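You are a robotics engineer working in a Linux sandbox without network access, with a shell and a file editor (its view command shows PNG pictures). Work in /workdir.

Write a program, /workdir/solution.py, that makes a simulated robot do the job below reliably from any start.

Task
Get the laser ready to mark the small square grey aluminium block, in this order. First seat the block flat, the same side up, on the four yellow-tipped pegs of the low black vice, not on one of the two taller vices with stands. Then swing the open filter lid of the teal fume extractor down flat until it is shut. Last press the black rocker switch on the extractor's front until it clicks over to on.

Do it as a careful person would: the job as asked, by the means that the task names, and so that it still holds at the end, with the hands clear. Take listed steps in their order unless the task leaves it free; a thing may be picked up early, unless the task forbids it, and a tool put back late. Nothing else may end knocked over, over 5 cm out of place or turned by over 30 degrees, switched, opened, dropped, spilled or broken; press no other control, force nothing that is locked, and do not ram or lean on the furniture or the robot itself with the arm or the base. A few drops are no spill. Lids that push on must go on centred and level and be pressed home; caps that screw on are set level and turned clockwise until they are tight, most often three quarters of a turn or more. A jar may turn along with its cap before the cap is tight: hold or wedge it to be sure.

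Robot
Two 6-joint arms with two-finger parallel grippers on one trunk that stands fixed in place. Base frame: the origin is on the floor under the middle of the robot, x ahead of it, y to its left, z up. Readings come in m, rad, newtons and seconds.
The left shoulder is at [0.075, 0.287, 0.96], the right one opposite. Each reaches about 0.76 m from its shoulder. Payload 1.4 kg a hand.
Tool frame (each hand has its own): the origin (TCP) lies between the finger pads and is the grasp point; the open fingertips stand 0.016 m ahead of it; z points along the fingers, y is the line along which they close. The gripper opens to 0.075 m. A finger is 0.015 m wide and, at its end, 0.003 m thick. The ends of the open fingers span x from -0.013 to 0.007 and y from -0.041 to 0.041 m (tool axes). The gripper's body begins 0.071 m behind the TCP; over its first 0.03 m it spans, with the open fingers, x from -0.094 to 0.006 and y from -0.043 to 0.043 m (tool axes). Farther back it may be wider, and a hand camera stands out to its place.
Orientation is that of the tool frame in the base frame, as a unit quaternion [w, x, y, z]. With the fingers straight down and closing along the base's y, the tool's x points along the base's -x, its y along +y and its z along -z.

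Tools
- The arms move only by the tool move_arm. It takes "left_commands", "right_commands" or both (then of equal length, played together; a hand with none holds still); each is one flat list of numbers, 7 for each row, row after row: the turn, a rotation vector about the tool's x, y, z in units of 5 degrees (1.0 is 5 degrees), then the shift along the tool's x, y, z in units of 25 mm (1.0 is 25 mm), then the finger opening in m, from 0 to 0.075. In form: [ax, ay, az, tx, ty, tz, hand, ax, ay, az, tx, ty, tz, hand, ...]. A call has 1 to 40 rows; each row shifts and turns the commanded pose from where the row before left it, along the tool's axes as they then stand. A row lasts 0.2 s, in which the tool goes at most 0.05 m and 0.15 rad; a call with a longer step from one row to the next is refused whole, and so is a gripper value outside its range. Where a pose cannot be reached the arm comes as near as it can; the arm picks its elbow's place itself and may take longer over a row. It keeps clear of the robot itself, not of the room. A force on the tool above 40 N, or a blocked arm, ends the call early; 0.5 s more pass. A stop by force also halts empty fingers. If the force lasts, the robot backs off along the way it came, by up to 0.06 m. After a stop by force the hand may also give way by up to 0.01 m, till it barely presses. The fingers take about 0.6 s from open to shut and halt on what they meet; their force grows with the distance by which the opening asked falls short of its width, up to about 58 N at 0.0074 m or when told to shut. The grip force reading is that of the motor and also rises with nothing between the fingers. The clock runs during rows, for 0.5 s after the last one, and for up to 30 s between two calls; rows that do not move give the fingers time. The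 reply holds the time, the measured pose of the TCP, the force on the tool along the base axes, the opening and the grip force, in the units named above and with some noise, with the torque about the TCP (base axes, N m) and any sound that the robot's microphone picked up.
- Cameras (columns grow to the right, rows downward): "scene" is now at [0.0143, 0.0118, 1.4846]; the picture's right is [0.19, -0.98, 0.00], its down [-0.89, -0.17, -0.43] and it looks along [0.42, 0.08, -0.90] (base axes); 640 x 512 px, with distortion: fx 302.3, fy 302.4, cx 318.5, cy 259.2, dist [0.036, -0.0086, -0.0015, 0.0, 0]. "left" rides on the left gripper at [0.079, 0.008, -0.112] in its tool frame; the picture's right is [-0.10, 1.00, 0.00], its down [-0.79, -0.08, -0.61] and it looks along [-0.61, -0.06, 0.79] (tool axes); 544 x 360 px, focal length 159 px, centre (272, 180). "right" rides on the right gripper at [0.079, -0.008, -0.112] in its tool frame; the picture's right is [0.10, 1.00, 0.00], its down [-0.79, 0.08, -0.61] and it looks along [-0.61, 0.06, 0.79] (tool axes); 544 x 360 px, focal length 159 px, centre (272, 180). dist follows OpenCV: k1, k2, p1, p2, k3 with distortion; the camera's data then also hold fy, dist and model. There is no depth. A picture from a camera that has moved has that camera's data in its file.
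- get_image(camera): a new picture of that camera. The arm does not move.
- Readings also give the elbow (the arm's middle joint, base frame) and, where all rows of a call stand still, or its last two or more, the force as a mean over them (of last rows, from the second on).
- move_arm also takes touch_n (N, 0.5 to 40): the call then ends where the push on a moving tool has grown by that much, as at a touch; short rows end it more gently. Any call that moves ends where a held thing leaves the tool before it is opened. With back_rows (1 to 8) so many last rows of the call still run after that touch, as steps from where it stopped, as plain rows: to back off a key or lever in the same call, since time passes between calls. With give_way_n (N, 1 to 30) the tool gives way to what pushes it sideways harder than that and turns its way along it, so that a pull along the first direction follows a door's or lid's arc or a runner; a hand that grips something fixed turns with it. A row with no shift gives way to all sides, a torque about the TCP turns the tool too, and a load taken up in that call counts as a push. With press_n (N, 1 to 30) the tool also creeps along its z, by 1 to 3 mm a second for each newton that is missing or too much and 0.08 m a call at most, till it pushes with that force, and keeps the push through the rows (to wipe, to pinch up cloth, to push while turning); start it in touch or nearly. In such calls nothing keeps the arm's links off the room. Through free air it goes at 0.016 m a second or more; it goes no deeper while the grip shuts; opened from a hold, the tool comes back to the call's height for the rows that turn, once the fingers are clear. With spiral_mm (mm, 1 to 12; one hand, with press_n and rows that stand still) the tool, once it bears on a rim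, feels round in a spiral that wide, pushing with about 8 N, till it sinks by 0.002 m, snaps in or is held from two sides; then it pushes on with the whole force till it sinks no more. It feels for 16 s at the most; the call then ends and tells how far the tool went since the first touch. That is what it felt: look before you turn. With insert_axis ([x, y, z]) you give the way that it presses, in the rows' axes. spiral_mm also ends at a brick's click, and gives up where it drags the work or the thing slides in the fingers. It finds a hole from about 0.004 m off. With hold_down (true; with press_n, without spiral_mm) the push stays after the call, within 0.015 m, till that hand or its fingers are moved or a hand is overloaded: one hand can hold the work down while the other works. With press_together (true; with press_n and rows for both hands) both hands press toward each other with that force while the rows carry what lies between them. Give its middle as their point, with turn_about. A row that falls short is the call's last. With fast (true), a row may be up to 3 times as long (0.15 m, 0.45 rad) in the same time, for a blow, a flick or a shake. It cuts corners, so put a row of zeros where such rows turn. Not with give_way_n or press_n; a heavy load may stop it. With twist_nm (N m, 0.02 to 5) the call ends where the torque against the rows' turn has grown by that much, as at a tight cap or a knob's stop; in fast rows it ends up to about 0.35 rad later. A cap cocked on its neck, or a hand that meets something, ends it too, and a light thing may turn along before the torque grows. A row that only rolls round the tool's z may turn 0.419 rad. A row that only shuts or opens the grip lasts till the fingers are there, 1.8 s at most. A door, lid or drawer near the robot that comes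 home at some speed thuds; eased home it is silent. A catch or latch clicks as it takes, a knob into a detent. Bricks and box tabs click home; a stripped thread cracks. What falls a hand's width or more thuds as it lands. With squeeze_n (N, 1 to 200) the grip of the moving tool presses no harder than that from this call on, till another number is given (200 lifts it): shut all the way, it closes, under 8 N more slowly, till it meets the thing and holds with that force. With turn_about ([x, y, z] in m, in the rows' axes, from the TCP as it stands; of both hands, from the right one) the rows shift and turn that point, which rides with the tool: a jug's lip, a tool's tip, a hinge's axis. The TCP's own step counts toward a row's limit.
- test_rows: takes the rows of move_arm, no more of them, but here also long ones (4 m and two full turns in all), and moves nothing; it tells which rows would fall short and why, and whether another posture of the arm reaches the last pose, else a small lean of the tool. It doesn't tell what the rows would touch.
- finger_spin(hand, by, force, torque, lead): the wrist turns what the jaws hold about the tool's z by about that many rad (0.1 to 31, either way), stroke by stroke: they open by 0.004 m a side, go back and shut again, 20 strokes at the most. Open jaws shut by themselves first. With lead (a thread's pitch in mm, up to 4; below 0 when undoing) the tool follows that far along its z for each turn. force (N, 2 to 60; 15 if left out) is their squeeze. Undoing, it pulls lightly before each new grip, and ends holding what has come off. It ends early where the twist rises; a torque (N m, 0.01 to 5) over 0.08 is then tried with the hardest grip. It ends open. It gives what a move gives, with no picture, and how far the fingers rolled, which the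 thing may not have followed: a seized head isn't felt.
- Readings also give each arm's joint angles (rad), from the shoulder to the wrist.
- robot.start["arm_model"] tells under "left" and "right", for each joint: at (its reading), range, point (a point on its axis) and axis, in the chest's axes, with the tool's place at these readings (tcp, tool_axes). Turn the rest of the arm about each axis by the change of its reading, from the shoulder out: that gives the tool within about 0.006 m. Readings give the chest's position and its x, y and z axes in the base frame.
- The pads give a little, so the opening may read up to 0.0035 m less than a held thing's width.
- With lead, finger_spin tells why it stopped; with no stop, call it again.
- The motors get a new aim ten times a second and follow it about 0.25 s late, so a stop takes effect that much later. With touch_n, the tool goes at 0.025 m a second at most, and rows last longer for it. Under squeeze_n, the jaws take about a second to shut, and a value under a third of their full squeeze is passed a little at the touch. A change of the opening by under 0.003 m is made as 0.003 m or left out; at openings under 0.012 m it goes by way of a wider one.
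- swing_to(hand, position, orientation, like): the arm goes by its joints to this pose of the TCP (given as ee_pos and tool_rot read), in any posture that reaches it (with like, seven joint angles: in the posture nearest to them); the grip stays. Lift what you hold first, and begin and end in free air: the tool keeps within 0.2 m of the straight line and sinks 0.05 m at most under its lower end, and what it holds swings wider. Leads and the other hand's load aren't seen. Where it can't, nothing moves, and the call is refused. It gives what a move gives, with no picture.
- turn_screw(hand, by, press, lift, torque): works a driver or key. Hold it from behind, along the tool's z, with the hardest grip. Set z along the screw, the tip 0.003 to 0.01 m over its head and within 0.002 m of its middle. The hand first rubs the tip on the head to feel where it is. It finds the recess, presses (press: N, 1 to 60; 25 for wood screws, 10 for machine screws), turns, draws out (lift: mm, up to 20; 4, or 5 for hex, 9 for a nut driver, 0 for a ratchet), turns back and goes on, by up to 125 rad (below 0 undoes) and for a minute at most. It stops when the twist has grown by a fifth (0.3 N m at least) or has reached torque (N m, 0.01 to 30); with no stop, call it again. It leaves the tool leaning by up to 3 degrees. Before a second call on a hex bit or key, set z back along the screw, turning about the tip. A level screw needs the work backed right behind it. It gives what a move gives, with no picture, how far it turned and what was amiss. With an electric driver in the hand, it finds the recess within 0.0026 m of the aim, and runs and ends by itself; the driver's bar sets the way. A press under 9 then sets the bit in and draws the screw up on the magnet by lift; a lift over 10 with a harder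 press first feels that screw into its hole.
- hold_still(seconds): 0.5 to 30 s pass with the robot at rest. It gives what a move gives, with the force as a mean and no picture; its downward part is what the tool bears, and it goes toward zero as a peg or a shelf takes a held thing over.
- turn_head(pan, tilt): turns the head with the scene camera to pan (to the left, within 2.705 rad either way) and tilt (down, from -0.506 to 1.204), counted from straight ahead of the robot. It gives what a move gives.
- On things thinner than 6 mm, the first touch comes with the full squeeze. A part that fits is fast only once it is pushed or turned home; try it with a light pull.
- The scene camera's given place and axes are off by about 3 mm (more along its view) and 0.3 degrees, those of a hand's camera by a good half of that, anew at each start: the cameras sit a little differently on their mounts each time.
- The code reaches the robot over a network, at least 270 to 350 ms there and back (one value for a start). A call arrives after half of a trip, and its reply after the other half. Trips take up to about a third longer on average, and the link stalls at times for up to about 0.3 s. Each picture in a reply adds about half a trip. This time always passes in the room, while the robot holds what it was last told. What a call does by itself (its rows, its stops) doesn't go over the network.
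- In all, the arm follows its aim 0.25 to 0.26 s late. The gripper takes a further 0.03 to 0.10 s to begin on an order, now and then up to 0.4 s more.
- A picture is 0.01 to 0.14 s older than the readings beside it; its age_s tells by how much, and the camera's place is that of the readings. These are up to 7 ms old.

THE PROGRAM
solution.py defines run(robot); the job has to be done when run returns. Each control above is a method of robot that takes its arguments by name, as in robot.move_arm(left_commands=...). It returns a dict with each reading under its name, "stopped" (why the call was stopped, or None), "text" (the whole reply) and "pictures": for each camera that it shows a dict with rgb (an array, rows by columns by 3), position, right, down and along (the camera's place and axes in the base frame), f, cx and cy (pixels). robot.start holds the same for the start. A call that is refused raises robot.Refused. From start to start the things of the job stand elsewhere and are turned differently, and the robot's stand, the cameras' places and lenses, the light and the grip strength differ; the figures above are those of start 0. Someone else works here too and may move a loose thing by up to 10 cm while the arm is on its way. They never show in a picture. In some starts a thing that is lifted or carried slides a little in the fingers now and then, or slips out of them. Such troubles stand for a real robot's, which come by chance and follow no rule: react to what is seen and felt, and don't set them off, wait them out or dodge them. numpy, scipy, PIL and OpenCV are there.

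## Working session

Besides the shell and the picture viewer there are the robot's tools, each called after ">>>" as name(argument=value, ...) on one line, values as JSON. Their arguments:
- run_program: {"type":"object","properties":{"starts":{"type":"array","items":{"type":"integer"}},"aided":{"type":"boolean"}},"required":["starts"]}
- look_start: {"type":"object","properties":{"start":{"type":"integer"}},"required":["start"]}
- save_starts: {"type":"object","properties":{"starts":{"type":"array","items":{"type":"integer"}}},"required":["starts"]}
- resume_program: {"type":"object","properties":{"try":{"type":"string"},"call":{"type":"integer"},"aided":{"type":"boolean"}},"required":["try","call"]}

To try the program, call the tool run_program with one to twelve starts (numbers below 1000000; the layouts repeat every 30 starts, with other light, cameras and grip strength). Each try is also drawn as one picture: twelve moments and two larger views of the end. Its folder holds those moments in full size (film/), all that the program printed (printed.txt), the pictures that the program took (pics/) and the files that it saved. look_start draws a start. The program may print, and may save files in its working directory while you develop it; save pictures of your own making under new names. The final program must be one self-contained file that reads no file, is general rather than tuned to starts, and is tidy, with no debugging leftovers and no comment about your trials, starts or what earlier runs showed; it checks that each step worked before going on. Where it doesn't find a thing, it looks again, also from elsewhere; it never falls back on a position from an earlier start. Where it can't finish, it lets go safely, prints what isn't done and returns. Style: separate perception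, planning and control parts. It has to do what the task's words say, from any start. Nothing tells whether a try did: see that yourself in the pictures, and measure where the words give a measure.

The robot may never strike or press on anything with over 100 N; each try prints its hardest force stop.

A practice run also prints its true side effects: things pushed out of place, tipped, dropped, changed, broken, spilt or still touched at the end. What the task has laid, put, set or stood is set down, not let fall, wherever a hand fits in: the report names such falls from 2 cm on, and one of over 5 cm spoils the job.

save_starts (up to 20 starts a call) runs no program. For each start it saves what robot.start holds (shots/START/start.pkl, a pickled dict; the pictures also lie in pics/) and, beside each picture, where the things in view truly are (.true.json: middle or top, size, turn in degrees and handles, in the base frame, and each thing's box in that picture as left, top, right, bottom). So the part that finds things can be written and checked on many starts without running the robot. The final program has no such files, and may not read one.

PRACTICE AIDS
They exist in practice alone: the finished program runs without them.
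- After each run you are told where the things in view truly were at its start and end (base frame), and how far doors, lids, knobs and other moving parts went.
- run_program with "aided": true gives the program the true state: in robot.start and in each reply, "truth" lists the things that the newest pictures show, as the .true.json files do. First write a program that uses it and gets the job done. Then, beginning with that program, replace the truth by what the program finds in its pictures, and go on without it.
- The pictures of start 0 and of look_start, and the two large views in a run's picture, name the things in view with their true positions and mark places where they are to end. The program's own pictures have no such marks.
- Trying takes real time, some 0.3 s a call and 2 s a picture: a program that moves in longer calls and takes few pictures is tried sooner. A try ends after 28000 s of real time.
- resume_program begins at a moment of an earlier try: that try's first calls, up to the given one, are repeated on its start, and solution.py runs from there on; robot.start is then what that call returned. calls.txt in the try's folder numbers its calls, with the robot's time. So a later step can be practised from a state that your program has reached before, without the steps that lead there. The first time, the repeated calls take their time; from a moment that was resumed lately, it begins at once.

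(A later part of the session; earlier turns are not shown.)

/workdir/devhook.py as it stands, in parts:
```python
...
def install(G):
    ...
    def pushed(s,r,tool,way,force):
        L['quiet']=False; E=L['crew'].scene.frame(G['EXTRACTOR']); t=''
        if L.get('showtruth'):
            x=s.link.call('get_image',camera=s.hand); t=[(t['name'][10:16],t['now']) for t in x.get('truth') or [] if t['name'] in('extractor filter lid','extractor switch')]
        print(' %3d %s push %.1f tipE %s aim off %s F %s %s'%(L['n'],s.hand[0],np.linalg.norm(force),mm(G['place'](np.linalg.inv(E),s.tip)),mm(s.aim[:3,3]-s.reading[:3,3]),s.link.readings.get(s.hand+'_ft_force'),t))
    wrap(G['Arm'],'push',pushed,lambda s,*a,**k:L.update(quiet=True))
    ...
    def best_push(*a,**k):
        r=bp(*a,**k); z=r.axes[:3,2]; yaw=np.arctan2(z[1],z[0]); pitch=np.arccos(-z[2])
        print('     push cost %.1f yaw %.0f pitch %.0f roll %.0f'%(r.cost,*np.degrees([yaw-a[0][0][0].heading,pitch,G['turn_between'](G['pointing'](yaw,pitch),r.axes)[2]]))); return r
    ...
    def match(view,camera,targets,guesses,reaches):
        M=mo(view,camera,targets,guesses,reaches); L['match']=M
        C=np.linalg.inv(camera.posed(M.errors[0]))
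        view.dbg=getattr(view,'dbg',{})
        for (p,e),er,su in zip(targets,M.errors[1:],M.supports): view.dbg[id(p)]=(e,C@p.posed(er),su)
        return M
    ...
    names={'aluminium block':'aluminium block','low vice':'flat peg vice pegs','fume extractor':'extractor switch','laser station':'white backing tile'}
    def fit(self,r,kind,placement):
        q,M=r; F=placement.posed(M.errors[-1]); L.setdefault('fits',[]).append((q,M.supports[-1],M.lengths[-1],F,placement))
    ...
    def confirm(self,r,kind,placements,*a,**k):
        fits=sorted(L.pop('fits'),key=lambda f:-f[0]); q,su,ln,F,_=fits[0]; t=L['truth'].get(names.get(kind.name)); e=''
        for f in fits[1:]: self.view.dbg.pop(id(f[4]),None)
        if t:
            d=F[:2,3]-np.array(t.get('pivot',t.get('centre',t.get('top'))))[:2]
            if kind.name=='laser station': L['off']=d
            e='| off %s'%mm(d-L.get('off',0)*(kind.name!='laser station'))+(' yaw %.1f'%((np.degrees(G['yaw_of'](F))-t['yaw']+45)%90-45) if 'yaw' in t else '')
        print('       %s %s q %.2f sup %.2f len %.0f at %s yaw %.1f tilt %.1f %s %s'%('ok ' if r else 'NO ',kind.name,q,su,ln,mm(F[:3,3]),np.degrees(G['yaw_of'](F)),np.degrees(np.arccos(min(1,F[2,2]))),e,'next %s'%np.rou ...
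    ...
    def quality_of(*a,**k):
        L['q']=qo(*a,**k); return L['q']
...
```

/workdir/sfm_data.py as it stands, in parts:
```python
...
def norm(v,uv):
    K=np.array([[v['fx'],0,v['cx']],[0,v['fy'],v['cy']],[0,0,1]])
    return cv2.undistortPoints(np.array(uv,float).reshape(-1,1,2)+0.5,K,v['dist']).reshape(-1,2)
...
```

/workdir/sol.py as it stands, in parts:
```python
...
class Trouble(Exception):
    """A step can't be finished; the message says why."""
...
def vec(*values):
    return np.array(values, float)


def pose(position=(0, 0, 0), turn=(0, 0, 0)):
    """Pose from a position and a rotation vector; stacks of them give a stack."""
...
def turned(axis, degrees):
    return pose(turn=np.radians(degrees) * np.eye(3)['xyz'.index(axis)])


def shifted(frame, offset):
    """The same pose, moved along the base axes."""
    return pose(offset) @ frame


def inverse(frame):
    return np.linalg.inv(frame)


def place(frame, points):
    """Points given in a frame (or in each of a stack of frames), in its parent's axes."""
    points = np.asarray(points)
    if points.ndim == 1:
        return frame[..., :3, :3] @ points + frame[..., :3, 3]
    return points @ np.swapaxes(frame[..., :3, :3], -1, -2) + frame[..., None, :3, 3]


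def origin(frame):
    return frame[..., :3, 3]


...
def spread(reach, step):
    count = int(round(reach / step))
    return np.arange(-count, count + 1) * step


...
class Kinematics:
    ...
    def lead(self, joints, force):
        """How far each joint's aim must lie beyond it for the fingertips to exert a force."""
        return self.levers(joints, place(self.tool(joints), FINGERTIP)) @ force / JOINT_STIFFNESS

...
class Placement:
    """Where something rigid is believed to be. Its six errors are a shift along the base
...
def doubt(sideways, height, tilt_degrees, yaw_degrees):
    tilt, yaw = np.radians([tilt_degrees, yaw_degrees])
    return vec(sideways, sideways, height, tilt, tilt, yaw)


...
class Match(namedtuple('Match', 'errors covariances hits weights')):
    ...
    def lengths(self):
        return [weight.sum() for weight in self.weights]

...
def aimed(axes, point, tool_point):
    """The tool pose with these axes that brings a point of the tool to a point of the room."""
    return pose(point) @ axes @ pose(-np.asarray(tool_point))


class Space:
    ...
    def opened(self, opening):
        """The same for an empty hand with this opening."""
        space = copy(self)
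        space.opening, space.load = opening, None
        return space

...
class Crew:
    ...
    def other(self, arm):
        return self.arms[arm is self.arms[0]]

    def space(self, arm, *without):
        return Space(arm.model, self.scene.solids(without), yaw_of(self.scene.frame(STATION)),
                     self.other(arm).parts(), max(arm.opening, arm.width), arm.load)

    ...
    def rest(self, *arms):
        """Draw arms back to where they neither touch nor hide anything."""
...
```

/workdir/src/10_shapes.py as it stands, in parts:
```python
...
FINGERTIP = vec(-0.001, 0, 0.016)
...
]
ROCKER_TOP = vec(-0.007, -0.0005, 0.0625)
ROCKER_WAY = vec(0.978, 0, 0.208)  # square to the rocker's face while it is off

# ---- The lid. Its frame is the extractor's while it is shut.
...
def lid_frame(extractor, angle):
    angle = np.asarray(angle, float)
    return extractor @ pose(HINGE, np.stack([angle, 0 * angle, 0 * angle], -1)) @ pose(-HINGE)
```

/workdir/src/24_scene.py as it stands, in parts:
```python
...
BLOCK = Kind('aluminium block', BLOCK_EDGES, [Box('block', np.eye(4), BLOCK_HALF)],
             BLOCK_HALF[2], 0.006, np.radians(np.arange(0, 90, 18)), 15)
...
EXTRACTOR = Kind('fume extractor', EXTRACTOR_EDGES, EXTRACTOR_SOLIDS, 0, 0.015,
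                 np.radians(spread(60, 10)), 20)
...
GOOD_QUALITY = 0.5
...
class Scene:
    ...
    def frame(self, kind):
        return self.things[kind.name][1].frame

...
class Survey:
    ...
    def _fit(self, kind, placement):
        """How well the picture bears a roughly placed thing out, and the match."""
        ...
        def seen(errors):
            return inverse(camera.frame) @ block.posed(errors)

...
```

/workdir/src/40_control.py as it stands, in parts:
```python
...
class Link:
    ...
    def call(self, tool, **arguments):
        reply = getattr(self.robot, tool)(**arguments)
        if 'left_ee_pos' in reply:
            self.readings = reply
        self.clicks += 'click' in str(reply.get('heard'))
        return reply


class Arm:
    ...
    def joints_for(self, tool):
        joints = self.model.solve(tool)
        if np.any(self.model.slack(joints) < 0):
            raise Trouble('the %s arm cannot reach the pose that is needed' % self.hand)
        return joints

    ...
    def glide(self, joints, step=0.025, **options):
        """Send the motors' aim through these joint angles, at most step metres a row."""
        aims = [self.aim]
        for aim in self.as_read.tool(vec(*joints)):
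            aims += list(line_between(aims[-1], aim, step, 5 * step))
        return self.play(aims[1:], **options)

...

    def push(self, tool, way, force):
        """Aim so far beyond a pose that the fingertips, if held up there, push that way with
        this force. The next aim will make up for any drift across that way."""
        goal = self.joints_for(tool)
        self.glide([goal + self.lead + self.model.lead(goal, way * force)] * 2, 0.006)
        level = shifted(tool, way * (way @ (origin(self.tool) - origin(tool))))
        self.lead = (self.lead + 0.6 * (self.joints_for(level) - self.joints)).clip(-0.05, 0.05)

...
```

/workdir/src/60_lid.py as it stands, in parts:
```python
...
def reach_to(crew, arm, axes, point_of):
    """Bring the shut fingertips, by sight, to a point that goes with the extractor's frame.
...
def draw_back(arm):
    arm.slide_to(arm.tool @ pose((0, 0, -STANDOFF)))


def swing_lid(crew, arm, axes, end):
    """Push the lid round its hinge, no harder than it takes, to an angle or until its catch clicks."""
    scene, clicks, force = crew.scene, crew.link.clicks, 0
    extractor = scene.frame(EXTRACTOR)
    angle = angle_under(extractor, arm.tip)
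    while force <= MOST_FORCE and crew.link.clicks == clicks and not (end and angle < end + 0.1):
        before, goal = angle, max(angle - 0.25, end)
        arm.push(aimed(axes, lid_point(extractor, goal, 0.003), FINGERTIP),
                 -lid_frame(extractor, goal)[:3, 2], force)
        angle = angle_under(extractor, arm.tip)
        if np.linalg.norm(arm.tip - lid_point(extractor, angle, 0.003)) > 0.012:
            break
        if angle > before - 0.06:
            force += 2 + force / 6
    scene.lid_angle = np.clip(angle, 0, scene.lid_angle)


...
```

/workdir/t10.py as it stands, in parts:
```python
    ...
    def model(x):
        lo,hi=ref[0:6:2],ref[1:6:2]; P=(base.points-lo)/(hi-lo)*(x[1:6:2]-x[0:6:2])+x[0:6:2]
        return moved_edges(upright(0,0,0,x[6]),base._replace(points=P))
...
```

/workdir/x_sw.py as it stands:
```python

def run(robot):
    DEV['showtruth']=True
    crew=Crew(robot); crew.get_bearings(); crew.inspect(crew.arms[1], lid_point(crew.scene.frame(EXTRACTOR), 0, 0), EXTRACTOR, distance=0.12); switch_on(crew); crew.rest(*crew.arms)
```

```bash
cd /workdir; cat src/12_looks.py src/20_view.py src/22_fit.py src/24_scene.py
```

```text
# ---- Outlines. Each solid stands out from its surroundings by a tint: weights of red,
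# green and blue, scaled so that a clear step across its outline gives about 1. Bare metal
# also shows by any step in brightness, weighted by its sheen, even between its own faces.
Edges = namedtuple('Edges', 'points runs normals tints sheens')
LIGHT = vec(1, 1, 1) * 2.5
RED = vec(1, -0.5, -0.5) * 14
YELLOW = vec(0.5, 0.5, -1) * 6
BLUE = vec(-0.5, -0.5, 1) * 8
TEAL = vec(-1, 1.2, 0) * 7


def joined(*parts):
    return Edges(*(np.concatenate(columns) for columns in zip(*parts)))


def chosen(edges, keep):
    return Edges(*(column[keep] for column in edges))


def thinned(edges, stride):
    return chosen(edges._replace(runs=edges.runs * stride), slice(None, None, stride))


def straight_edge(start, end, normals, tint, spacing):
    """Points along the edge between two faces, whose outward normals are given."""
    start, end, normals = vec(*start), vec(*end), vec(*normals)
    count = max(1, round(np.linalg.norm(end - start) / spacing))
    points = start + (np.arange(count)[:, None] + 0.5) / count * (end - start)
    run = (end - start) / count * np.sign((end - start) @ np.cross(*normals))
    return Edges(*(np.float32(column) for column in (
        points, [run] * count, [normals] * count, [tint] * count, [0] * count)))


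def sheet_edge(start, end, outward, tint, spacing):
    """Points along the edge of a flat face, which counts from every side."""
    face = np.cross(np.subtract(end, start), outward)
    face = face / np.linalg.norm(face)
    return straight_edge(start, end, (face, 1e-3 * vec(*outward) - face), tint, spacing)


def prism_edges(corners, zs, tint, spacing):
    """Edges of an upright prism whose corners are listed anticlockwise."""
    corners = vec(*corners)
    following = np.roll(corners, -1, 0)
    sides = np.cross(np.c_[following - corners, np.zeros(len(corners))], (0, 0, 1))
    sides /= np.linalg.norm(sides, axis=1, keepdims=True)
    parts = []
    for start, end, side, previous in zip(corners, following, sides, np.roll(sides, 1, 0)):
        parts.append(straight_edge((*start, zs[0]), (*start, zs[1]), (side, previous), tint, spacing))
        parts += [straight_edge((*start, z), (*end, z), (side, (0, 0, up)), tint, spacing)
                  for z, up in zip(zs, (-1, 1))]
    return joined(*parts)


def box_edges(xs, ys, zs, tint, spacing, where=lambda x, y, z: x == x):
    corners = [(xs[0], ys[0]), (xs[1], ys[0]), (xs[1], ys[1]), (xs[0], ys[1])]
    edges = prism_edges(corners, zs, tint, spacing)
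    return chosen(edges, where(*edges.points.T))


def peg_edges(x, y):
    corners = [(x + PEG_RADIUS * np.cos(angle), y + PEG_RADIUS * np.sin(angle))
               for angle in np.radians(np.arange(0, 360, 30))]
    return prism_edges(corners, (-0.0129, -0.0007), YELLOW, 0.0035)


def moved_edges(frame, edges):
    axes = np.float32(frame[:3, :3].T)
    return edges._replace(points=np.float32(place(frame, edges.points)), runs=edges.runs @ axes,
                          normals=edges.normals @ axes)


STATION_EDGES = joined(
    box_edges((-0.154, 0.154), (-0.1055, 0.1055), (PLATE_TOP, TILE_TOP), LIGHT, 0.008,
              lambda x, y, z: y > -0.105),
    sheet_edge((-0.154, -0.1055, TILE_TOP), (0.154, -0.1055, TILE_TOP), (0, -1, 0), LIGHT, 0.008),
    box_edges((-0.156, 0.3), (-0.204, 0.151), (0.014, 0.024), -RED, 0.008,
              lambda x, y, z: (x < 0.05) & (y > -0.2)),
    sheet_edge((-0.15, -0.2035, 0.0245), (0.1, -0.2035, 0.0245), (0, -1, 0), LIGHT - RED / 2, 0.008),
    sheet_edge((-0.17, -0.7, 0), (-0.17, 0.7, 0), (-1, 0, 0), RED, 0.015),
    box_edges((-0.002, 0.002), (-0.6705, -0.45), (0.0125, 0.42), -RED, 0.012,
              lambda x, y, z: (y < -0.46) & (z < 0.41)),
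    box_edges((0.0125, 0.436), (-0.4506, -0.4496), (0.029, 0.412), BLUE, 0.015),
    box_edges((-0.07, 0.06), (-0.0734, 0.0285), (0.3725, 0.481), LIGHT, 0.01,
              lambda x, y, z: x < 0.03),
    box_edges((-0.035, 0.11), (0.2626, 0.44), (0, 0.12), -RED, 0.01,
              lambda x, y, z: (x < -0.03) & (z < 0.1) & ((y > 0.27) | (z < 0.001))),
    moved_edges(TRAY_FRAME, sheet_edge((-0.004, 0.2, -0.002), (-0.004, 0.53, -0.002), (-1, 0, 0),
                                       -LIGHT, 0.012)))
BLOCK_EDGES = box_edges(*np.outer(BLOCK_HALF, (-1, 1)), -RED, 0.003)
BLOCK_EDGES.sheens[:] = 6
BLOCK_SIDES = vec((1, 0, 0), (0, 1, 0), (-1, 0, 0), (0, -1, 0)) @ BLOCK_EDGES.points.T > 0.0199
BLOCK_TOP = grid(spread(0.013, 0.013), spread(0.013, 0.013), BLOCK_HALF[2:])
VICE_EDGES = joined(
    *(peg_edges(x, y) for x, y in product((-PEG_OFFSET, PEG_OFFSET), repeat=2)),
    box_edges((-0.0225, 0.0225), (-0.0377, 0.0362), (-0.053, -0.03), -LIGHT, 0.004,
              lambda x, y, z: z < -0.035))
EXTRACTOR_EDGES = joined(
    box_edges((0.0005, 0.192), (-0.0813, 0.0786), (0.006, 0.0841), TEAL, 0.005,
              lambda x, y, z: (y > -0.012) | (z < 0.058) | (x > 0.12)),
    box_edges((-0.0018, 0), (-0.0124, 0.03), (0.0357, 0.0805), -TEAL, 0.003))
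LID_EDGES = joined(
    box_edges((-0.001, 0.107), (-0.081, -0.0125), (0.0615, 0.0845), TEAL, 0.004,
              lambda x, y, z: (y < -0.013) & (z > 0.062) & ((x < 0) | (z > 0.084))),
    sheet_edge((-0.001, -0.081, 0.0615), (-0.001, -0.0125, 0.0615), (0, 0, -1), TEAL, 0.004),
    sheet_edge((-0.001, -0.0125, 0.0615), (-0.001, -0.0125, 0.0845), (0, 1, 0), TEAL, 0.004),
    box_edges((-0.001, 0.107), (-0.081, -0.0125), (0.081, 0.0845), TEAL, 0.004,
              lambda x, y, z: (y > -0.013) & (x > 0)))

# =============================================================================
# Perception: pictures, and how well a thing's outline fits them
# =============================================================================

EDGE_NOISE = 1.2  # pixels; generous, since the errors along an edge go together


def contrast(edges, steps):
    """How clearly each step in colour, inside less outside, marks its edge point."""
    tinted = np.einsum('knc,nc->kn', steps, edges.tints)
    if not edges.sheens.any():
        return tinted
    return np.maximum(tinted, edges.sheens * np.abs(steps.mean(-1)))


class View:
    """One picture, with the robot's own parts blanked out."""

    def __init__(self, picture):
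        self.rgb = np.asarray(picture['rgb'], np.float32)
        self.rgb = self.rgb / (np.percentile(self.rgb[::4, ::4].mean(-1), 90) + 10)
        axes = np.column_stack([picture['right'], picture['down'], picture['along']])
        self.frame = pose(picture['position'], Rotation.from_matrix(axes).as_rotvec())
        self.focal = (picture['f'], picture.get('fy', picture['f']))
        self.centre = (picture['cx'] - 0.5, picture['cy'] - 0.5)
        self.distortion = tuple(picture.get('dist', (0, 0, 0, 0, 0)))
        self.clear = np.zeros(self.rgb.shape[:2], np.uint8)
        self.clear[3:-3, 3:-3] = 1
        self._blurred = {}

    def pixels(self, points):
        """Where points, given in the camera's axes, show; far outside if they don't."""
        depth = np.maximum(points[..., 2], 1e-3)
        x, y = points[..., 0] / depth, points[..., 1] / depth
        if any(self.distortion):
            k1, k2, p1, p2, k3 = self.distortion
            square = np.minimum(x * x + y * y, 3)
            gain = 1 + square * (k1 + square * (k2 + square * k3)) + 2 * (p1 * y + p2 * x)
            x, y = x * gain + p2 * square, y * gain + p1 * square
        return np.stack([x * self.focal[0] + self.centre[0], y * self.focal[1] + self.centre[1]], -1)

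    def blank(self, points):
        """Leave out the hull of these points, given in the camera's axes."""
        ahead = points[points[:, 2] > 0.01]
        if len(ahead) > 2:
            corners = np.clip(self.pixels(ahead), -5000, 5000).astype(np.int32)
            cv2.fillConvexPoly(self.clear, cv2.convexHull(corners), 0)

    def shows(self, pixels):
        return cv2.remap(self.clear, np.float32(pixels), None, cv2.INTER_NEAREST) > 0

    def colours(self, pixels, blur):
        if blur not in self._blurred:
            self._blurred[blur] = cv2.GaussianBlur(self.rgb, (0, 0), blur)
        return cv2.remap(self._blurred[blur], np.float32(pixels), None, cv2.INTER_LINEAR,
                         borderMode=cv2.BORDER_REPLICATE)

    def trace(self, edges, frames):
        """For a stack of a thing's poses in the camera's axes: where its edge points show,
        which way is outward there, and how much picture each of them stands for."""
        frames = np.float32(frames)
        points = place(frames, edges.points)
        pixels = self.pixels(points)
        run = self.pixels(place(frames, edges.points + edges.runs)) - pixels
        length = np.hypot(run[..., 0], run[..., 1]) + 1e-9
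        eyes = origin(inverse(frames))
        first, second = (eyes @ normals.T > np.sum(normals * edges.points, -1)
                         for normals in edges.normals.swapaxes(0, 1))
        outward = np.stack([-run[..., 1], run[..., 0]], -1) / np.where(first, length, -length)[..., None]
        seen = np.where(edges.sheens > 0, first | second, first != second)
        seen &= (points[..., 2] > 0.02) & self.shows(pixels)
        return pixels, outward, seen * np.minimum(length / 4, 1)

    def agreement(self, edges, frames, width, wanted=1):
        """Between -1 and 1 for each pose: does the picture step where the outline runs?"""
        results = []
        for chunk in np.array_split(frames, 1 + len(frames) * len(edges.points) // 200000):
            pixels, outward, weight = self.trace(edges, chunk)
            step = (self.colours(pixels - width * outward, width * 0.6)
                    - self.colours(pixels + width * outward, width * 0.6))
            results.append(np.sum(weight * np.tanh(contrast(edges, step)), 1) / (weight.sum(1) + wanted))
        return np.concatenate(results)

    def find_steps(self, edges, frame, reach):
        """Per edge point: the nearest clear step across the outline, within reach pixels."""
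        pixels, outward, weight = (values[0] for values in self.trace(edges, frame[None]))
        offsets = spread(reach + 2, 0.5)
        profile = self.colours(pixels + offsets[:, None, None] * outward, 0.7)
        steps, offsets = contrast(edges, profile[:-6] - profile[6:]).T, offsets[3:-3]
        peaks = (steps[:, 1:-1] >= steps[:, :-2]) & (steps[:, 1:-1] > steps[:, 2:])
        merit = peaks * np.tanh(steps[:, 1:-1] / 2) * (1 - 0.5 * (offsets[1:-1] / reach) ** 2)
        best = merit.argmax(1) + 1
        before, top, after = (steps[np.arange(len(best)), best + k] for k in (-1, 0, 1))
        offset = offsets[best] + 0.25 * (after - before) / np.maximum(2 * top - before - after, 1e-6)
        found = pixels + np.clip(offset, -reach, reach)[:, None] * outward
        strength = (merit.max(1) > 0) * np.clip(np.tanh(top) * 1.5 - 0.3, 0, 1)
        return found, outward, weight * self.shows(found[None])[0], strength

    def metal_likeness(self, points, frames):
        """Between 0 and 1 for each pose: do these points show one even, cool grey?"""
        results = []
        for chunk in np.array_split(frames, 1 + len(frames) // 20000):
            pixels = self.pixels(place(chunk, points))
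            colours, seen = self.colours(pixels, 0.7), self.shows(pixels)
            light = colours.mean(-1) + 0.01
            redness = colours @ vec(1, -0.5, -0.5) / light
            count = np.maximum(seen.sum(1), 1)
            uneven = light / (np.sum(light * seen, 1, keepdims=True) / count[:, None] + 0.01) - 1
            misfit = (((np.abs(redness + 0.17) - 0.17).clip(0) / 0.1) ** 2
                      + ((np.abs(light - 0.73) - 0.33).clip(0) / 0.12) ** 2 + (uneven / 0.25) ** 2)
            results.append(np.sum(seen * np.exp(-misfit), 1) / count)
        return np.concatenate(results)


class Placement:
    """Where something rigid is believed to be. Its six errors are a shift along the base
    axes and a turn about its own origin."""

    def __init__(self, frame, sigmas):
        self.frame = frame
        self.covariance = np.diag(np.square(sigmas))

    def posed(self, errors):
        unturned = pose(-origin(self.frame)) @ self.frame
        return pose(origin(self.frame) + errors[..., :3], errors[..., 3:]) @ unturned

    def accept(self, errors, covariance):
        self.frame, self.covariance = self.posed(errors), covariance

    def loosen(self, sigmas):
        self.covariance = self.covariance + np.diag(np.square(sigmas))


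class HandCamera:
    """Where a hand's camera is believed to be. What the pictures teach goes into the
    errors of the arm's kinematics."""

    def __init__(self, kinematics, joints):
        self.kinematics, self.joints, self.mount = kinematics, joints, np.eye(4)
        levers = kinematics.levers(joints, origin(kinematics.tool(joints)))
        turns = np.radians([0.7, 0.7, 0.7, 2.8, 1.3, 2.2])[:, None] * np.hstack([np.eye(6), -levers])
        self.covariance = turns.T @ turns + np.diag([0] * 6 + [0.007 ** 2] * 3)

    def move_to(self, joints, mount):
        travel = min(np.abs(joints - self.joints).max(), 1)
        drift = np.r_[np.radians([0.1, 0.1, 0.1, 0.3, 0.3, 0.3]), [0.001] * 3] * (0.5 + 1.5 * travel)
        self.covariance = self.covariance + np.diag(drift ** 2)
        self.joints, self.mount = joints, mount

    def posed(self, errors):
        return self.kinematics.tool(self.joints, errors) @ self.mount

    @property
    def frame(self):
        return self.posed(np.zeros(9))

    def accept(self, errors, covariance):
        self.kinematics.errors = self.kinematics.errors + errors
        self.covariance = covariance


def doubt(sideways, height, tilt_degrees, yaw_degrees):
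    tilt, yaw = np.radians([tilt_degrees, yaw_degrees])
    return vec(sideways, sideways, height, tilt, tilt, yaw)


def in_sight(edges, frame, eye, own_boxes, other_boxes):
    """The edges of a thing; the points that a box hides from the eye count for nothing."""
    points = place(frame, edges.points)
    keep = np.ones(len(points), bool)
    boxes = own_boxes + other_boxes
    borders = (distances(boxes, points).T < 0.006) & (np.arange(len(boxes)) < len(own_boxes))[:, None]
    for box, border in zip(boxes, borders):
        start, ends = place(inverse(box.frame), eye), place(inverse(box.frame), points)
        rays = ends - start + 1e-9
        first, second = (-box.half - start) / rays, (box.half - start) / rays
        enters, leaves = np.minimum(first, second).max(1), np.maximum(first, second).min(1)
        inside = (np.minimum(leaves, 1) - enters) * np.linalg.norm(rays, axis=1)
        keep &= (enters < 0) | (inside < np.where(border, 0.05, 0.004))
    return edges._replace(runs=edges.runs * keep[:, None])


class Match(namedtuple('Match', 'errors covariances hits weights')):
    """For each thing's edge points: how much picture they stand for, and how much of that
    confirms them."""

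    @property
    def lengths(self):
        return [weight.sum() for weight in self.weights]

    @property
    def supports(self):
        return [hit.sum() / (weight.sum() + 1) for hit, weight in zip(self.hits, self.weights)]


def match_outlines(view, camera, targets, guesses, reaches):
    """Fit the camera's pose and those of the things together, within what is known of each.

    targets are pairs of a placement and its edges; guesses are the errors to start from,
    the camera's first.
    """
    unknowns = [camera] + [placement for placement, _ in targets]
    cuts = np.cumsum([len(guess) for guess in guesses])[:-1]
    errors = np.concatenate(guesses)
    prior = np.linalg.inv(block_diag(*(unknown.covariance for unknown in unknowns)))
    nudges = np.vstack([np.zeros(len(errors)), 1e-5 * np.eye(len(errors))])
    for reach in reaches:
        camera_errors, *thing_errors = np.split(errors + nudges, cuts, 1)
        to_camera = inverse(camera.posed(camera_errors))
        found = []
        for (placement, edges), own in zip(targets, thing_errors):
            frames = to_camera @ placement.posed(own)
            steps, outward, weight, strength = view.find_steps(edges, frames[0], reach)
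            pixels = view.pixels(place(frames, edges.points))
            found.append((np.sum((pixels - steps) * outward, -1), weight, strength))
        misses, weights, strengths = (np.concatenate(column, -1) for column in zip(*found))
        slopes = (misses[1:] - misses[0]) / 1e-5
        change = np.zeros(len(errors))
        for _ in range(4):
            share = weights * strengths / (1 + ((misses[0] + change @ slopes) / (reach / 3)) ** 2)
            information = (slopes * share) @ slopes.T / EDGE_NOISE ** 2 + prior
            pull = (slopes * share) @ misses[0] / EDGE_NOISE ** 2 + prior @ errors
            change = -np.linalg.solve(information, pull)
        errors = errors + change
    covariance = np.linalg.inv(information)
    return Match(np.split(errors, cuts),
                 [covariance[np.ix_(part, part)] for part in np.split(np.arange(len(errors)), cuts)],
                 [weight * strength * (np.abs(miss[0]) < 1.2) for miss, weight, strength in found],
                 [weight for _, weight, _ in found])


# =============================================================================
# Perception: finding the things and keeping track of them
# =============================================================================

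# height: of a kind's origin over what it stands on. step, yaws: how it is searched for.
Kind = namedtuple('Kind', 'name edges solids height step yaws least_length')
STATION = Kind('laser station', STATION_EDGES, FURNITURE, 0, 0.035, np.radians(spread(75, 5)), 90)
BLOCK = Kind('aluminium block', BLOCK_EDGES, [Box('block', np.eye(4), BLOCK_HALF)],
             BLOCK_HALF[2], 0.006, np.radians(np.arange(0, 90, 18)), 15)
VICE = Kind('low vice', VICE_EDGES, VICE_SOLIDS, VICE_HEIGHT, 0.008,
            np.radians(np.arange(-90, 90, 22.5)), 20)
EXTRACTOR = Kind('fume extractor', EXTRACTOR_EDGES, EXTRACTOR_SOLIDS, 0, 0.015,
                 np.radians(spread(60, 10)), 20)
WORK_AREA = ((-0.16, 0.16), (-0.6, 0.6))
GOOD_SUPPORT = 0.4
GOOD_QUALITY = 0.5
REACHES = (5, 4, 3, 2, 2)


class Scene:
    """What is known of the room: a placement for each kind of thing found so far."""

    def __init__(self):
        self.things = {}
        self.lid_angle = LID_WIDE_OPEN

    def knows(self, kind):
        return kind.name in self.things

    def frame(self, kind):
        return self.things[kind.name][1].frame

    def note(self, kind, placement):
        self.things[kind.name] = (kind, placement)

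    def forget(self, kind):
        self.things.pop(kind.name, None)

    def solids(self, without=()):
        boxes = [box.placed(placement.frame)
                 for kind, placement in self.things.values() for box in kind.solids]
        if self.knows(EXTRACTOR):
            boxes.append(LID_SOLID.placed(lid_frame(self.frame(EXTRACTOR), self.lid_angle)))
        return [box for box in boxes if box.name not in without]

    def spots(self, kind):
        """Rows of x, y, z and yaw: everywhere that a thing of this kind might stand."""
        if kind is STATION:
            ahead, aside, yaw = grid(np.arange(0.3, 0.85, kind.step), spread(0.55, kind.step),
                                     kind.yaws).T
            return np.c_[ahead * np.cos(yaw) - aside * np.sin(yaw),
                         ahead * np.sin(yaw) + aside * np.cos(yaw), 0 * yaw + DESK_HEIGHT, yaw]
        station = self.frame(STATION)
        floor = grid(*(np.arange(*limits, kind.step) for limits in WORK_AREA))
        own = [box.name for box in kind.solids]
        points = np.vstack([place(station, np.c_[floor, np.full(len(floor), height)])
                            for height in (0, PLATE_TOP, TILE_TOP)])
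        boxes = self.solids(without=own)
        feet = points[:, None] + grid((-0.012, 0.012), (-0.012, 0.012), (-0.002,))
        points = points[(distances(boxes, feet).min(-1).max(-1) < 0)
                        & (distances(boxes, points + (0, 0, 0.012)).min(-1) > 0.008)]
        yaws = np.tile(kind.yaws + yaw_of(station), len(points))
        return np.c_[np.repeat(points + (0, 0, kind.height), len(kind.yaws), 0), yaws]


def surface_likeness(view, kind, frames):
    return view.metal_likeness(BLOCK_TOP, frames) if kind is BLOCK else np.ones(len(frames))


def quality_of(view, kind, frame, match):
    """Between 0 and 1: how well the picture bears out the last thing of a match."""
    quality = match.supports[-1]
    if kind is BLOCK:
        sides = (BLOCK_SIDES @ match.hits[-1] + 0.4) / (BLOCK_SIDES @ match.weights[-1] + 0.5)
        quality = np.sqrt(quality * sides.min() * surface_likeness(view, kind, frame[None])[0])
    return quality * min(1, match.lengths[-1] / kind.least_length)


def search(view, eye, kind, spots):
    """The likeliest poses of a thing among the given spots, best first."""
    edges = thinned(kind.edges, max(1, len(kind.edges.points) // (300 if kind is STATION else 50)))
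    to_camera = inverse(eye)
    frames = to_camera @ upright(*spots.T)
    size = np.ptp(kind.edges.points, axis=0)[:2].mean()
    width = np.clip(0.6 * kind.step * view.focal[0] / np.median(frames[:, 2, 3].clip(0.1)), 2, 9)
    widths = np.round(np.geomspace(width, 1.5, 5), 1)
    wanted = 0.1 * len(edges.points)

    def score(rows, width):
        frames = to_camera @ upright(*rows.T)
        return view.agreement(edges, frames, width, wanted) + surface_likeness(view, kind, frames)

    scatter = np.diag([1, 1, 0, min(2 / size, 1.2 * np.diff(kind.yaws)[0] / kind.step)]) * kind.step / 2
    summits, _ = climb(score, spots, scatter, widths, keep=60)
    distinct = []
    for summit in summits:
        if all(np.linalg.norm(summit[:3] - other[:3]) > kind.step or abs(summit[3] - other[3]) > 0.7
               for other in distinct):
            distinct.append(summit)
    return upright(*vec(*distinct[:5]).T)


class Survey:
    """The reading of one picture: first where its camera is, then where things are."""

    def __init__(self, scene, view, camera, carried=()):
        self.scene, self.view, self.camera, self.carried = scene, view, camera, list(carried)
        self.errors, self.covariance = np.zeros(len(camera.covariance)), camera.covariance
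        self.landmarks = [self._target(kind, placement) for kind, placement in scene.things.values()
                          if kind in (STATION, EXTRACTOR)]
        self.oriented = bool(self.landmarks) and self._orient()

    @property
    def eye(self):
        return self.camera.posed(self.errors)

    def _target(self, kind, placement):
        others = self.scene.solids(without=[box.name for box in kind.solids] + ['lid'])
        own = [box.placed(placement.frame) for box in kind.solids]
        return placement, in_sight(kind.edges, placement.frame, origin(self.eye), own, others + self.carried)

    def _orient(self):
        edges = thinned(joined(*(moved_edges(placement.frame, edges)
                                 for placement, edges in self.landmarks)), 3)
        root = np.linalg.cholesky(self.camera.covariance)

        def score(errors, width):
            return self.view.agreement(edges, inverse(self.camera.posed(errors)), width, 20)

        summits, _ = climb(score, 1.2 * DRAWS[:, :len(root)] @ root.T, 0.4 * root, (8, 5, 3, 2), 8)
        guesses = [summits[0]] + [np.zeros(6)] * len(self.landmarks)
        match = match_outlines(self.view, self.camera, self.landmarks, guesses, REACHES)
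        if np.dot(match.supports, match.lengths) < GOOD_SUPPORT * (sum(match.lengths) + 20):
            self.landmarks = []
            return False
        self.errors, self.covariance = match.errors[0], match.covariances[0]
        return True

    def _fit(self, kind, placement):
        """How well the picture bears a roughly placed thing out, and the match."""
        targets = [target for target in self.landmarks if target[0] is not placement]
        targets.append(self._target(kind, placement))
        guesses = [self.errors] + [np.zeros(6)] * len(targets)
        match = match_outlines(self.view, self.camera, targets, guesses, REACHES)
        seen = inverse(self.camera.posed(match.errors[0])) @ placement.posed(match.errors[-1])
        return quality_of(self.view, kind, seen, match), match

    def confirm(self, kind, placements):
        """Note the best of these rough placements of a thing, if it is good enough."""
        (quality, match), placement = max(((self._fit(kind, placement), placement)
                                           for placement in placements), key=lambda fit: fit[0][0])
        if quality < GOOD_QUALITY:
            return False
        placement.accept(match.errors[-1], match.covariances[-1])
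        self.errors, self.covariance = match.errors[0], match.covariances[0]
        self.scene.note(kind, placement)
        return True

    def track(self, kind):
        """Look for a thing where it was last seen."""
        placement = self.scene.things[kind.name][1]
        placement.loosen(doubt(0.001, 0.0001, 0.05, 1))
        return self.confirm(kind, [placement])

    def find(self, kind):
        """Look for a thing everywhere."""
        frames = search(self.view, self.eye, kind, self.scene.spots(kind))
        return self.confirm(kind, [Placement(frame, doubt(kind.step, 0.0003, 0.05, 4)) for frame in frames])

    def lid_angle(self):
        """How far the extractor's lid stands open, to about five degrees; None if it doesn't show."""
        angles = np.radians(np.arange(0, 91))
        frames = inverse(self.eye) @ lid_frame(self.scene.frame(EXTRACTOR), angles)
        scores = self.view.agreement(LID_EDGES, frames, 1.5, 5)
        return angles[scores.argmax()] if scores.max() > 0.3 else None

    def held_block(self, load):
        """The block's pose in the tool's axes, as it may have slid since it was last known
        there. It stays as given if the picture doesn't show it."""
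        camera = Placement(self.camera.mount, doubt(1e-5, 1e-5, 0.001, 0.001))
        block = Placement(load, (0.003, 0.0015, 0.003, *np.radians([1.5, 5, 1.5])))
        root = np.sqrt(block.covariance)

        def seen(errors):
            return inverse(camera.frame) @ block.posed(errors)

        def score(errors, width):
            return (self.view.agreement(BLOCK_EDGES, seen(errors), width, 5)
                    + 0.5 * surface_likeness(self.view, BLOCK, seen(errors))
                    - 0.01 * np.sum((errors / root.diagonal()) ** 2, 1))

        summits, _ = climb(score, 1.8 * DRAWS[:, :6] @ root, 0.4 * root, (4, 3, 2, 1.5))
        match = match_outlines(self.view, camera, [(block, BLOCK_EDGES)],
                               [np.zeros(6), summits[0]], (4, 3, 2, 2))
        quality = quality_of(self.view, BLOCK, seen(match.errors[-1]), match)
        return block.posed(match.errors[-1]) if quality > GOOD_QUALITY else load

    def close(self):
        """Keep what the picture has taught about its camera."""
        self.camera.accept(self.errors, self.covariance)
```

```bash
cd /workdir; cat fits.py; ls runs/015_start4 runs/015_start4/pics | head -60; cat shots/0/pics/000_scene.true.json | head -c 5000
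```

```text
# fits.py RUN idx.. [-s scale] [-c w,h (crop about fingertips)] [-n cols] [-r raw]
from dv import *
import sys
a=sys.argv[1:]; opt={'-s':'1.5','-c':None,'-n':'2','-r':'0'}
for k in list(opt):
    if k in a: i=a.index(k); opt[k]=a[i+1]; del a[i:i+2]
ims=[]; args=[]
run=None
for x in a:
    if ':' in x: run,x=x.split(':')
    elif run is None: run=x; continue
    args.append((run,x))
for run,i in args:
    d=glob.glob(f'runs/{int(run):03d}_*')[0]; log=pickle.load(open(d+'/log.pkl','rb')); F={f[0]:f for f in pickle.load(open(d+'/fits.pkl','rb'))}
    (c,p),=log[int(i)]['pictures'].items(); w=View(p); w.id=run+':'+i; w.cam=c; items=[]
    if i in F and opt['-r']=='0': w.clear=F[i][2]; items=[(Edges(*e),Fr) for e,Fr,s in F[i][3]]
    crop=None
    if opt['-c']:
        v=list(map(int,opt['-c'].split(','))); crop=((272,150) if len(v)==2 else v[2:],v[:2])
    ims.append(overlay(w,items,float(opt['-s']),crop))
sheet(ims,min(len(ims),int(opt['-n'])))
runs/015_start4:
calls.txt
dev.txt
film
film.png
fits.pkl
log.pkl
pics
printed.txt
solution.py

runs/015_start4/pics:
000_left.json
000_left.png
000_right.json
000_right.png
000_scene.json
000_scene.png
002_scene.json
002_scene.png
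007_scene.json
007_scene.png
009_scene.json
009_scene.png
011_right.json
011_right.png
014_right.json
014_right.png
024_right.json
024_right.png
041_right.json
041_right.png
043_right.json
043_right.png
046_right.json
046_right.png
048_right.json
048_right.png
050_right.json
050_right.png
053_right.json
053_right.png
{"time_s": 0.0, "things": [{"name": "aluminium block", "centre": [0.358, 0.334, 0.76], "size": [0.04, 0.04, 0.02], "yaw": 75.0, "tilt": 0, "foot_top_z": [0.75, 0.77], "box": [217, 231, 237, 251]}, {"name": "flat peg vice pegs", "top": [0.42, 0.224, 0.824], "size": [0.032, 0.032], "yaw": -90.0}, {"name": "extractor filter lid", "centre": [0.57, -0.251, 0.854], "handles": [[0.525, -0.24, 0.873]], "moves": "turns", "axis": [1.0, -0.09, 0.0], "pivot": [0.62, -0.252, 0.822], "now": 80.0, "shut_open": [0.0, 88.0]}, {"name": "extractor switch", "centre": [0.526, -0.163, 0.804], "handles": [[0.523, -0.163, 0.804]], "moves": "turns", "axis": [0.09, 1.0, 0.0], "pivot": [0.529, -0.163, 0.805], "now": -12.0, "shut_open": [-12.0, 12.0]}, {"name": "lens cap", "centre": [0.472, 0.129, 1.09], "size": [0.097, 0.097, 0.01], "yaw": -90.0, "tilt": 180, "foot_top_z": [1.085, 1.095]}, {"name": "flat peg vice screw", "centre": [0.42, 0.177, 0.802], "handles": [[0.42, 0.176, 0.802]], "moves": "turns", "axis": [0.0, 1.0, 0.0], "pivot": [0.42, 0.18, 0.802], "now": 0.0, "shut_open": [0.0, 360.0]}, {"name": "key strap", "centre": [0.494, -0.297, 1.098], "corners": [[0.527, -0.29, 1.171], [0.512, -0.276, 1.111], [0.461, -0.353, 1.087], [0.461, -0.353, 1.087]], "top_z": 1.171}, {"name": "flat peg vice jaw", "centre": [0.42, 0.204, 0.811], "moves": "slides", "axis": [0.0, -1.0, 0.0], "now": -0.0, "shut_open": [-0.018, 0.002]}, {"name": "mouse menu button", "centre": [0.433, -0.154, 0.775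], "handles": [[0.429, -0.154, 0.778]], "moves": "slides", "axis": [0.0, 0.0, -1.0], "now": -0.0, "shut_open": [0.0, 0.001], "box": [407, 238, 414, 254]}, {"name": "mouse click button", "centre": [0.436, -0.177, 0.775], "handles": [[0.432, -0.178, 0.778]], "moves": "slides", "axis": [0.0, 0.0, -1.0], "now": -0.0, "shut_open": [0.0, 0.001], "box": [416, 240, 424, 255]}, {"name": "flat peg vice", "centre": [0.42, 0.222, 0.811], "size": [0.076, 0.056, 0.054], "yaw": -90.0, "tilt": 0, "foot_top_z": [0.784, 0.838], "box": [256, 204, 272, 231]}, {"name": "laser key", "centre": [0.472, -0.35, 1.113], "handles": [[0.466, -0.35, 1.113]], "moves": "turns", "axis": [1.0, 0.0, 0.0], "pivot": [0.492, -0.35, 1.113], "now": -0.0, "shut_open": [0.0, 90.0]}, {"name": "wireless mouse", "centre": [0.453, -0.164, 0.767], "size": [0.058, 0.099, 0.034], "yaw": -83.0, "tilt": 0, "foot_top_z": [0.75, 0.784], "box": [402, 226, 425, 259]}, {"name": "wooden stick", "centre": [0.439, -0.082, 0.753], "size": [0.012, 0.152, 0.006], "yaw": -90.0, "tilt": 9, "foot_top_z": [0.749, 0.757], "box": [376, 223, 386, 268]}, {"name": "long hex key", "centre": [0.454, -0.097, 0.752], "size": [0.023, 0.084, 0.005], "yaw": -90.0, "tilt": 0, "foot_top_z": [0.749, 0.754], "box": [383, 226, 391, 253]}, {"name": "white backing tile", "centre": [0.492, 0.156, 0.78], "size": [0.211, 0.308, 0.01], "yaw": -90.0, "tilt": 0, "foot_top_z": [0.775, 0.784], "box": [250, 169, 347, 263]}]}
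```

```bash
cd /workdir; sed -i "s|d=glob.glob(f'runs/{int(run):03d}_\*')\[0\]|rn,_,st=run.partition('/'); d=glob.glob(f'runs/{int(rn):03d}_start{st or chr(42)}')[0]|" fits.py; python fits.py 15/5:12 15/5:19 15/14:12 15/4:21 -s 1.5 -n 2; cat runs/015_start2/printed.txt | tail -12 | cut -c1-400; head -12 runs/015_start2/dev.txt | cut -c1-200
```

```text
<run_path>.Trouble: the rocker did not click over
END cpu 6.3

-> get_bearings cpu 0.3
-> find_station cpu 0.3
       ok  laser station q 0.89 sup 0.89 len 282 at [552.8 156.6 750. ] yaw 0.1 tilt 0.0  next [0.49 0.46]
     route 1 room [66.9 66.5]
   3 l rows 8 tool [ 300.9  437.7 1055.6] lag [-1.6 -2.1 -4.8] [0.2 1.3 0.7] F [0.1, -0.6, -1.9] w 75.0/0N
     route 1 room [66.7 66.5]
   4 r rows 7 tool [ 332.7 -249.6 1057.5] lag [-2.8  1.5 -2.8] [-0.1  1.1  0.1] F [0.3, 2.1, 0.0] w 75.0/0N
-> find_station cpu 1.9
       ok  laser station q 0.87 sup 0.87 len 321 at [551.1 157.9 750. ] yaw 0.1 tilt 0.0  next [0.48 0.46]
-> scan cpu 2.9
   8 PIC scene oriented True sup [0.87] len [321.] corr [-0.1 -0.   1.6] [ 0.1  0.1 -0.1]
       ok  fume extractor q 0.94 sup 0.94 len 26 at [ 590.2 -161.6  750. ] yaw -4.1 tilt 0.0 | off [11.2  1.4] next [0.89 0.4 ]
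```

View /workdir/v/m.png

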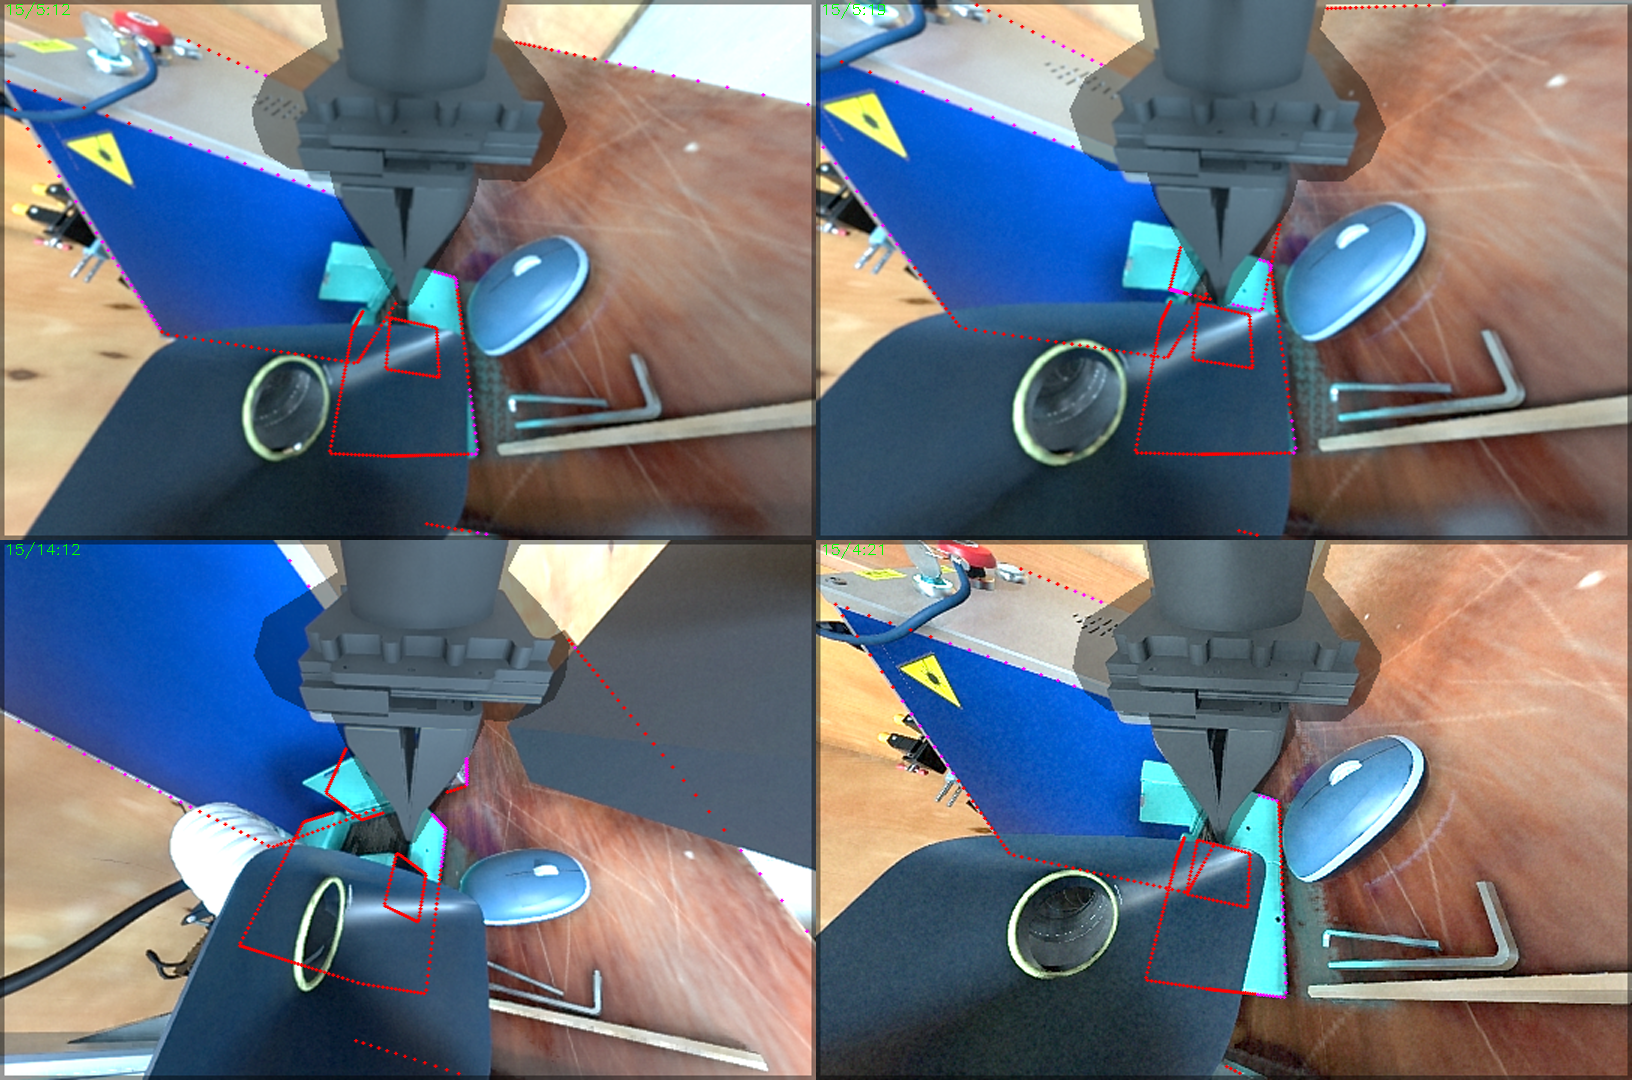

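```bash
cd /workdir; python - <<'E'
import re
def sub(f,a,b):
    s=open(f).read(); assert s.count(a)==1,(f,a,s.count(a)); open(f,'w').write(s.replace(a,b))
sub('src/10_shapes.py','''ROCKER_TOP = vec(-0.007, -0.0005, 0.0625)
ROCKER_WAY = vec(0.978, 0, 0.208)  # square to the rocker's face while it is off
''','''ROCKER_FRAME = pose((-0.009, 0.0005, 0.058)) @ turned('y', -12)  # on its face, while it is off
ROCKER_END = 0.013
''')
sub('src/40_control.py','''self.clicks += 'click' in str(reply.get('heard'))''','''self.clicks += str(reply.get('heard')).count('click')''')
sub('src/40_control.py','''    def push(self, tool, way, force):
        """Aim so far beyond a pose that the fingertips, if held up there, push that way with
        this force. The next aim will make up for any drift across that way."""
        goal = self.joints_for(tool)
        self.glide([goal + self.lead + self.model.lead(goal, way * force)] * 2, 0.006)
        level = shifted(tool, way * (way @ (origin(self.tool) - origin(tool))))
''','''    def push(self, tool, ways, forces):
        """Aim so far beyond a pose that the fingertips, if held up there, push with these forces
        along these ways (columns). The next aim will make up for any drift across them."""
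        goal = self.joints_for(tool)
        self.glide([goal + self.lead + self.model.lead(goal, ways @ forces)] * 2, 0.006)
        level = shifted(tool, ways @ ways.T @ (origin(self.tool) - origin(tool)))
''')
sub('src/60_lid.py','''-lid_frame(extractor, goal)[:3, 2], force)''','''lid_frame(extractor, goal)[:3, [2]], [-force])''')
sub('src/24_scene.py','''def quality_of(view, kind, frame, match):''','''def quality_of(view, kind, frame, match, least_length):''')
sub('src/24_scene.py','''match.lengths[-1] / kind.least_length)''','''match.lengths[-1] / least_length)''')
sub('src/24_scene.py','''    def _fit(self, kind, placement):''','''    def _fit(self, kind, placement, least_length):''')
sub('src/24_scene.py','''quality_of(self.view, kind, seen, match), match''','''quality_of(self.view, kind, seen, match, least_length), match''')
sub('src/24_scene.py','''    def confirm(self, kind, placements):''','''    def confirm(self, kind, placements, least_length, least_quality):''')
sub('src/24_scene.py','''max(((self._fit(kind, placement), placement)''','''max(((self._fit(kind, placement, least_length), placement)''')
sub('src/24_scene.py','''        if quality < GOOD_QUALITY:
            return False''','''        if quality < least_quality:
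            return False''')
sub('src/24_scene.py','''return self.confirm(kind, [placement])''','''return self.confirm(kind, [placement], 0.4 * kind.least_length, GOOD_QUALITY)''')
sub('src/24_scene.py','''        return self.confirm(kind, [Placement(frame, doubt(kind.step, 0.0003, 0.05, 4)) for frame in frames])''','''        placements = [Placement(frame, doubt(kind.step, 0.0003, 0.05, 4)) for frame in frames]
        return self.confirm(kind, placements, kind.least_length, kind.least_quality)''')
sub('src/24_scene.py','''seen(match.errors[-1]), match)''','''seen(match.errors[-1]), match, BLOCK.least_length)''')
sub('src/24_scene.py',"yaws least_length')","yaws least_length least_quality')")
sub('src/24_scene.py',"np.radians(spread(75, 5)), 90)","np.radians(spread(75, 5)), 90, 0.6)")
sub('src/24_scene.py',"np.radians(np.arange(0, 90, 18)), 15)","np.radians(np.arange(0, 90, 18)), 15, 0.5)")
sub('src/24_scene.py',"np.radians(np.arange(-90, 90, 22.5)), 20)","np.radians(np.arange(-90, 90, 22.5)), 20, 0.6)")
sub('src/24_scene.py',"np.radians(spread(60, 10)), 20)","np.radians(spread(60, 10)), 20, 0.65)")
sub('devhook.py','def fit(self,r,kind,placement):','def fit(self,r,kind,placement,*a):')
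sub('devhook.py',"push %.1f tipE","push %s tipE")
sub('devhook.py',"np.linalg.norm(force)","np.round(force,1)")
open('src/70_switch.py','w').write('''

# =============================================================================
# Step 3: the switch
# =============================================================================

def before_rocker(extractor):
    return place(extractor @ ROCKER_FRAME, (-0.004, 0, 0))


def plan_press(crew, arm):
    extractor = crew.scene.frame(EXTRACTOR)
    return best_push([(crew.space(arm).opened(0), before_rocker(extractor))], extractor[:3, 0], 40)


def press_rocker(crew, arm, axes, force):
    """Press on the rocker and ease the fingertips up toward its raised end, where the lever
    is longest. This ends at its click, or when they slip off or the extractor gives way."""
    rocker, clicks = crew.scene.frame(EXTRACTOR) @ ROCKER_FRAME, crew.link.clicks
    forces = [(inward, 0) for inward in np.arange(force, 0, -2)[::-1]]
    forces += [(force, upward) for upward in np.arange(0.7, 1.2 * force, 0.7)]
    for inward_and_upward in forces:
        arm.push(aimed(axes, origin(rocker), FINGERTIP), rocker[:3, [0, 2]], inward_and_upward)
        depth, aside, rise = place(inverse(rocker), arm.tip)
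        if crew.link.clicks > clicks or depth > 0.012 or abs(aside) > 0.007 or rise > ROCKER_END:
            break


def switch_on(crew):
    arm = min(crew.arms, key=lambda arm: plan_press(crew, arm).cost + 3 * arm.resting)
    crew.rest(crew.other(arm))
    clicks = crew.link.clicks
    for force in (5, 8, 11):
        axes = plan_press(crew, arm).axes
        if reach_to(crew, arm, axes, before_rocker):
            press_rocker(crew, arm, axes, force)
        draw_back(arm)
        if (crew.link.clicks - clicks) % 2:
            return
    raise Trouble('the rocker did not click over')
''')
E
./mk.sh x_sw.py
```

```text
(no output)
```

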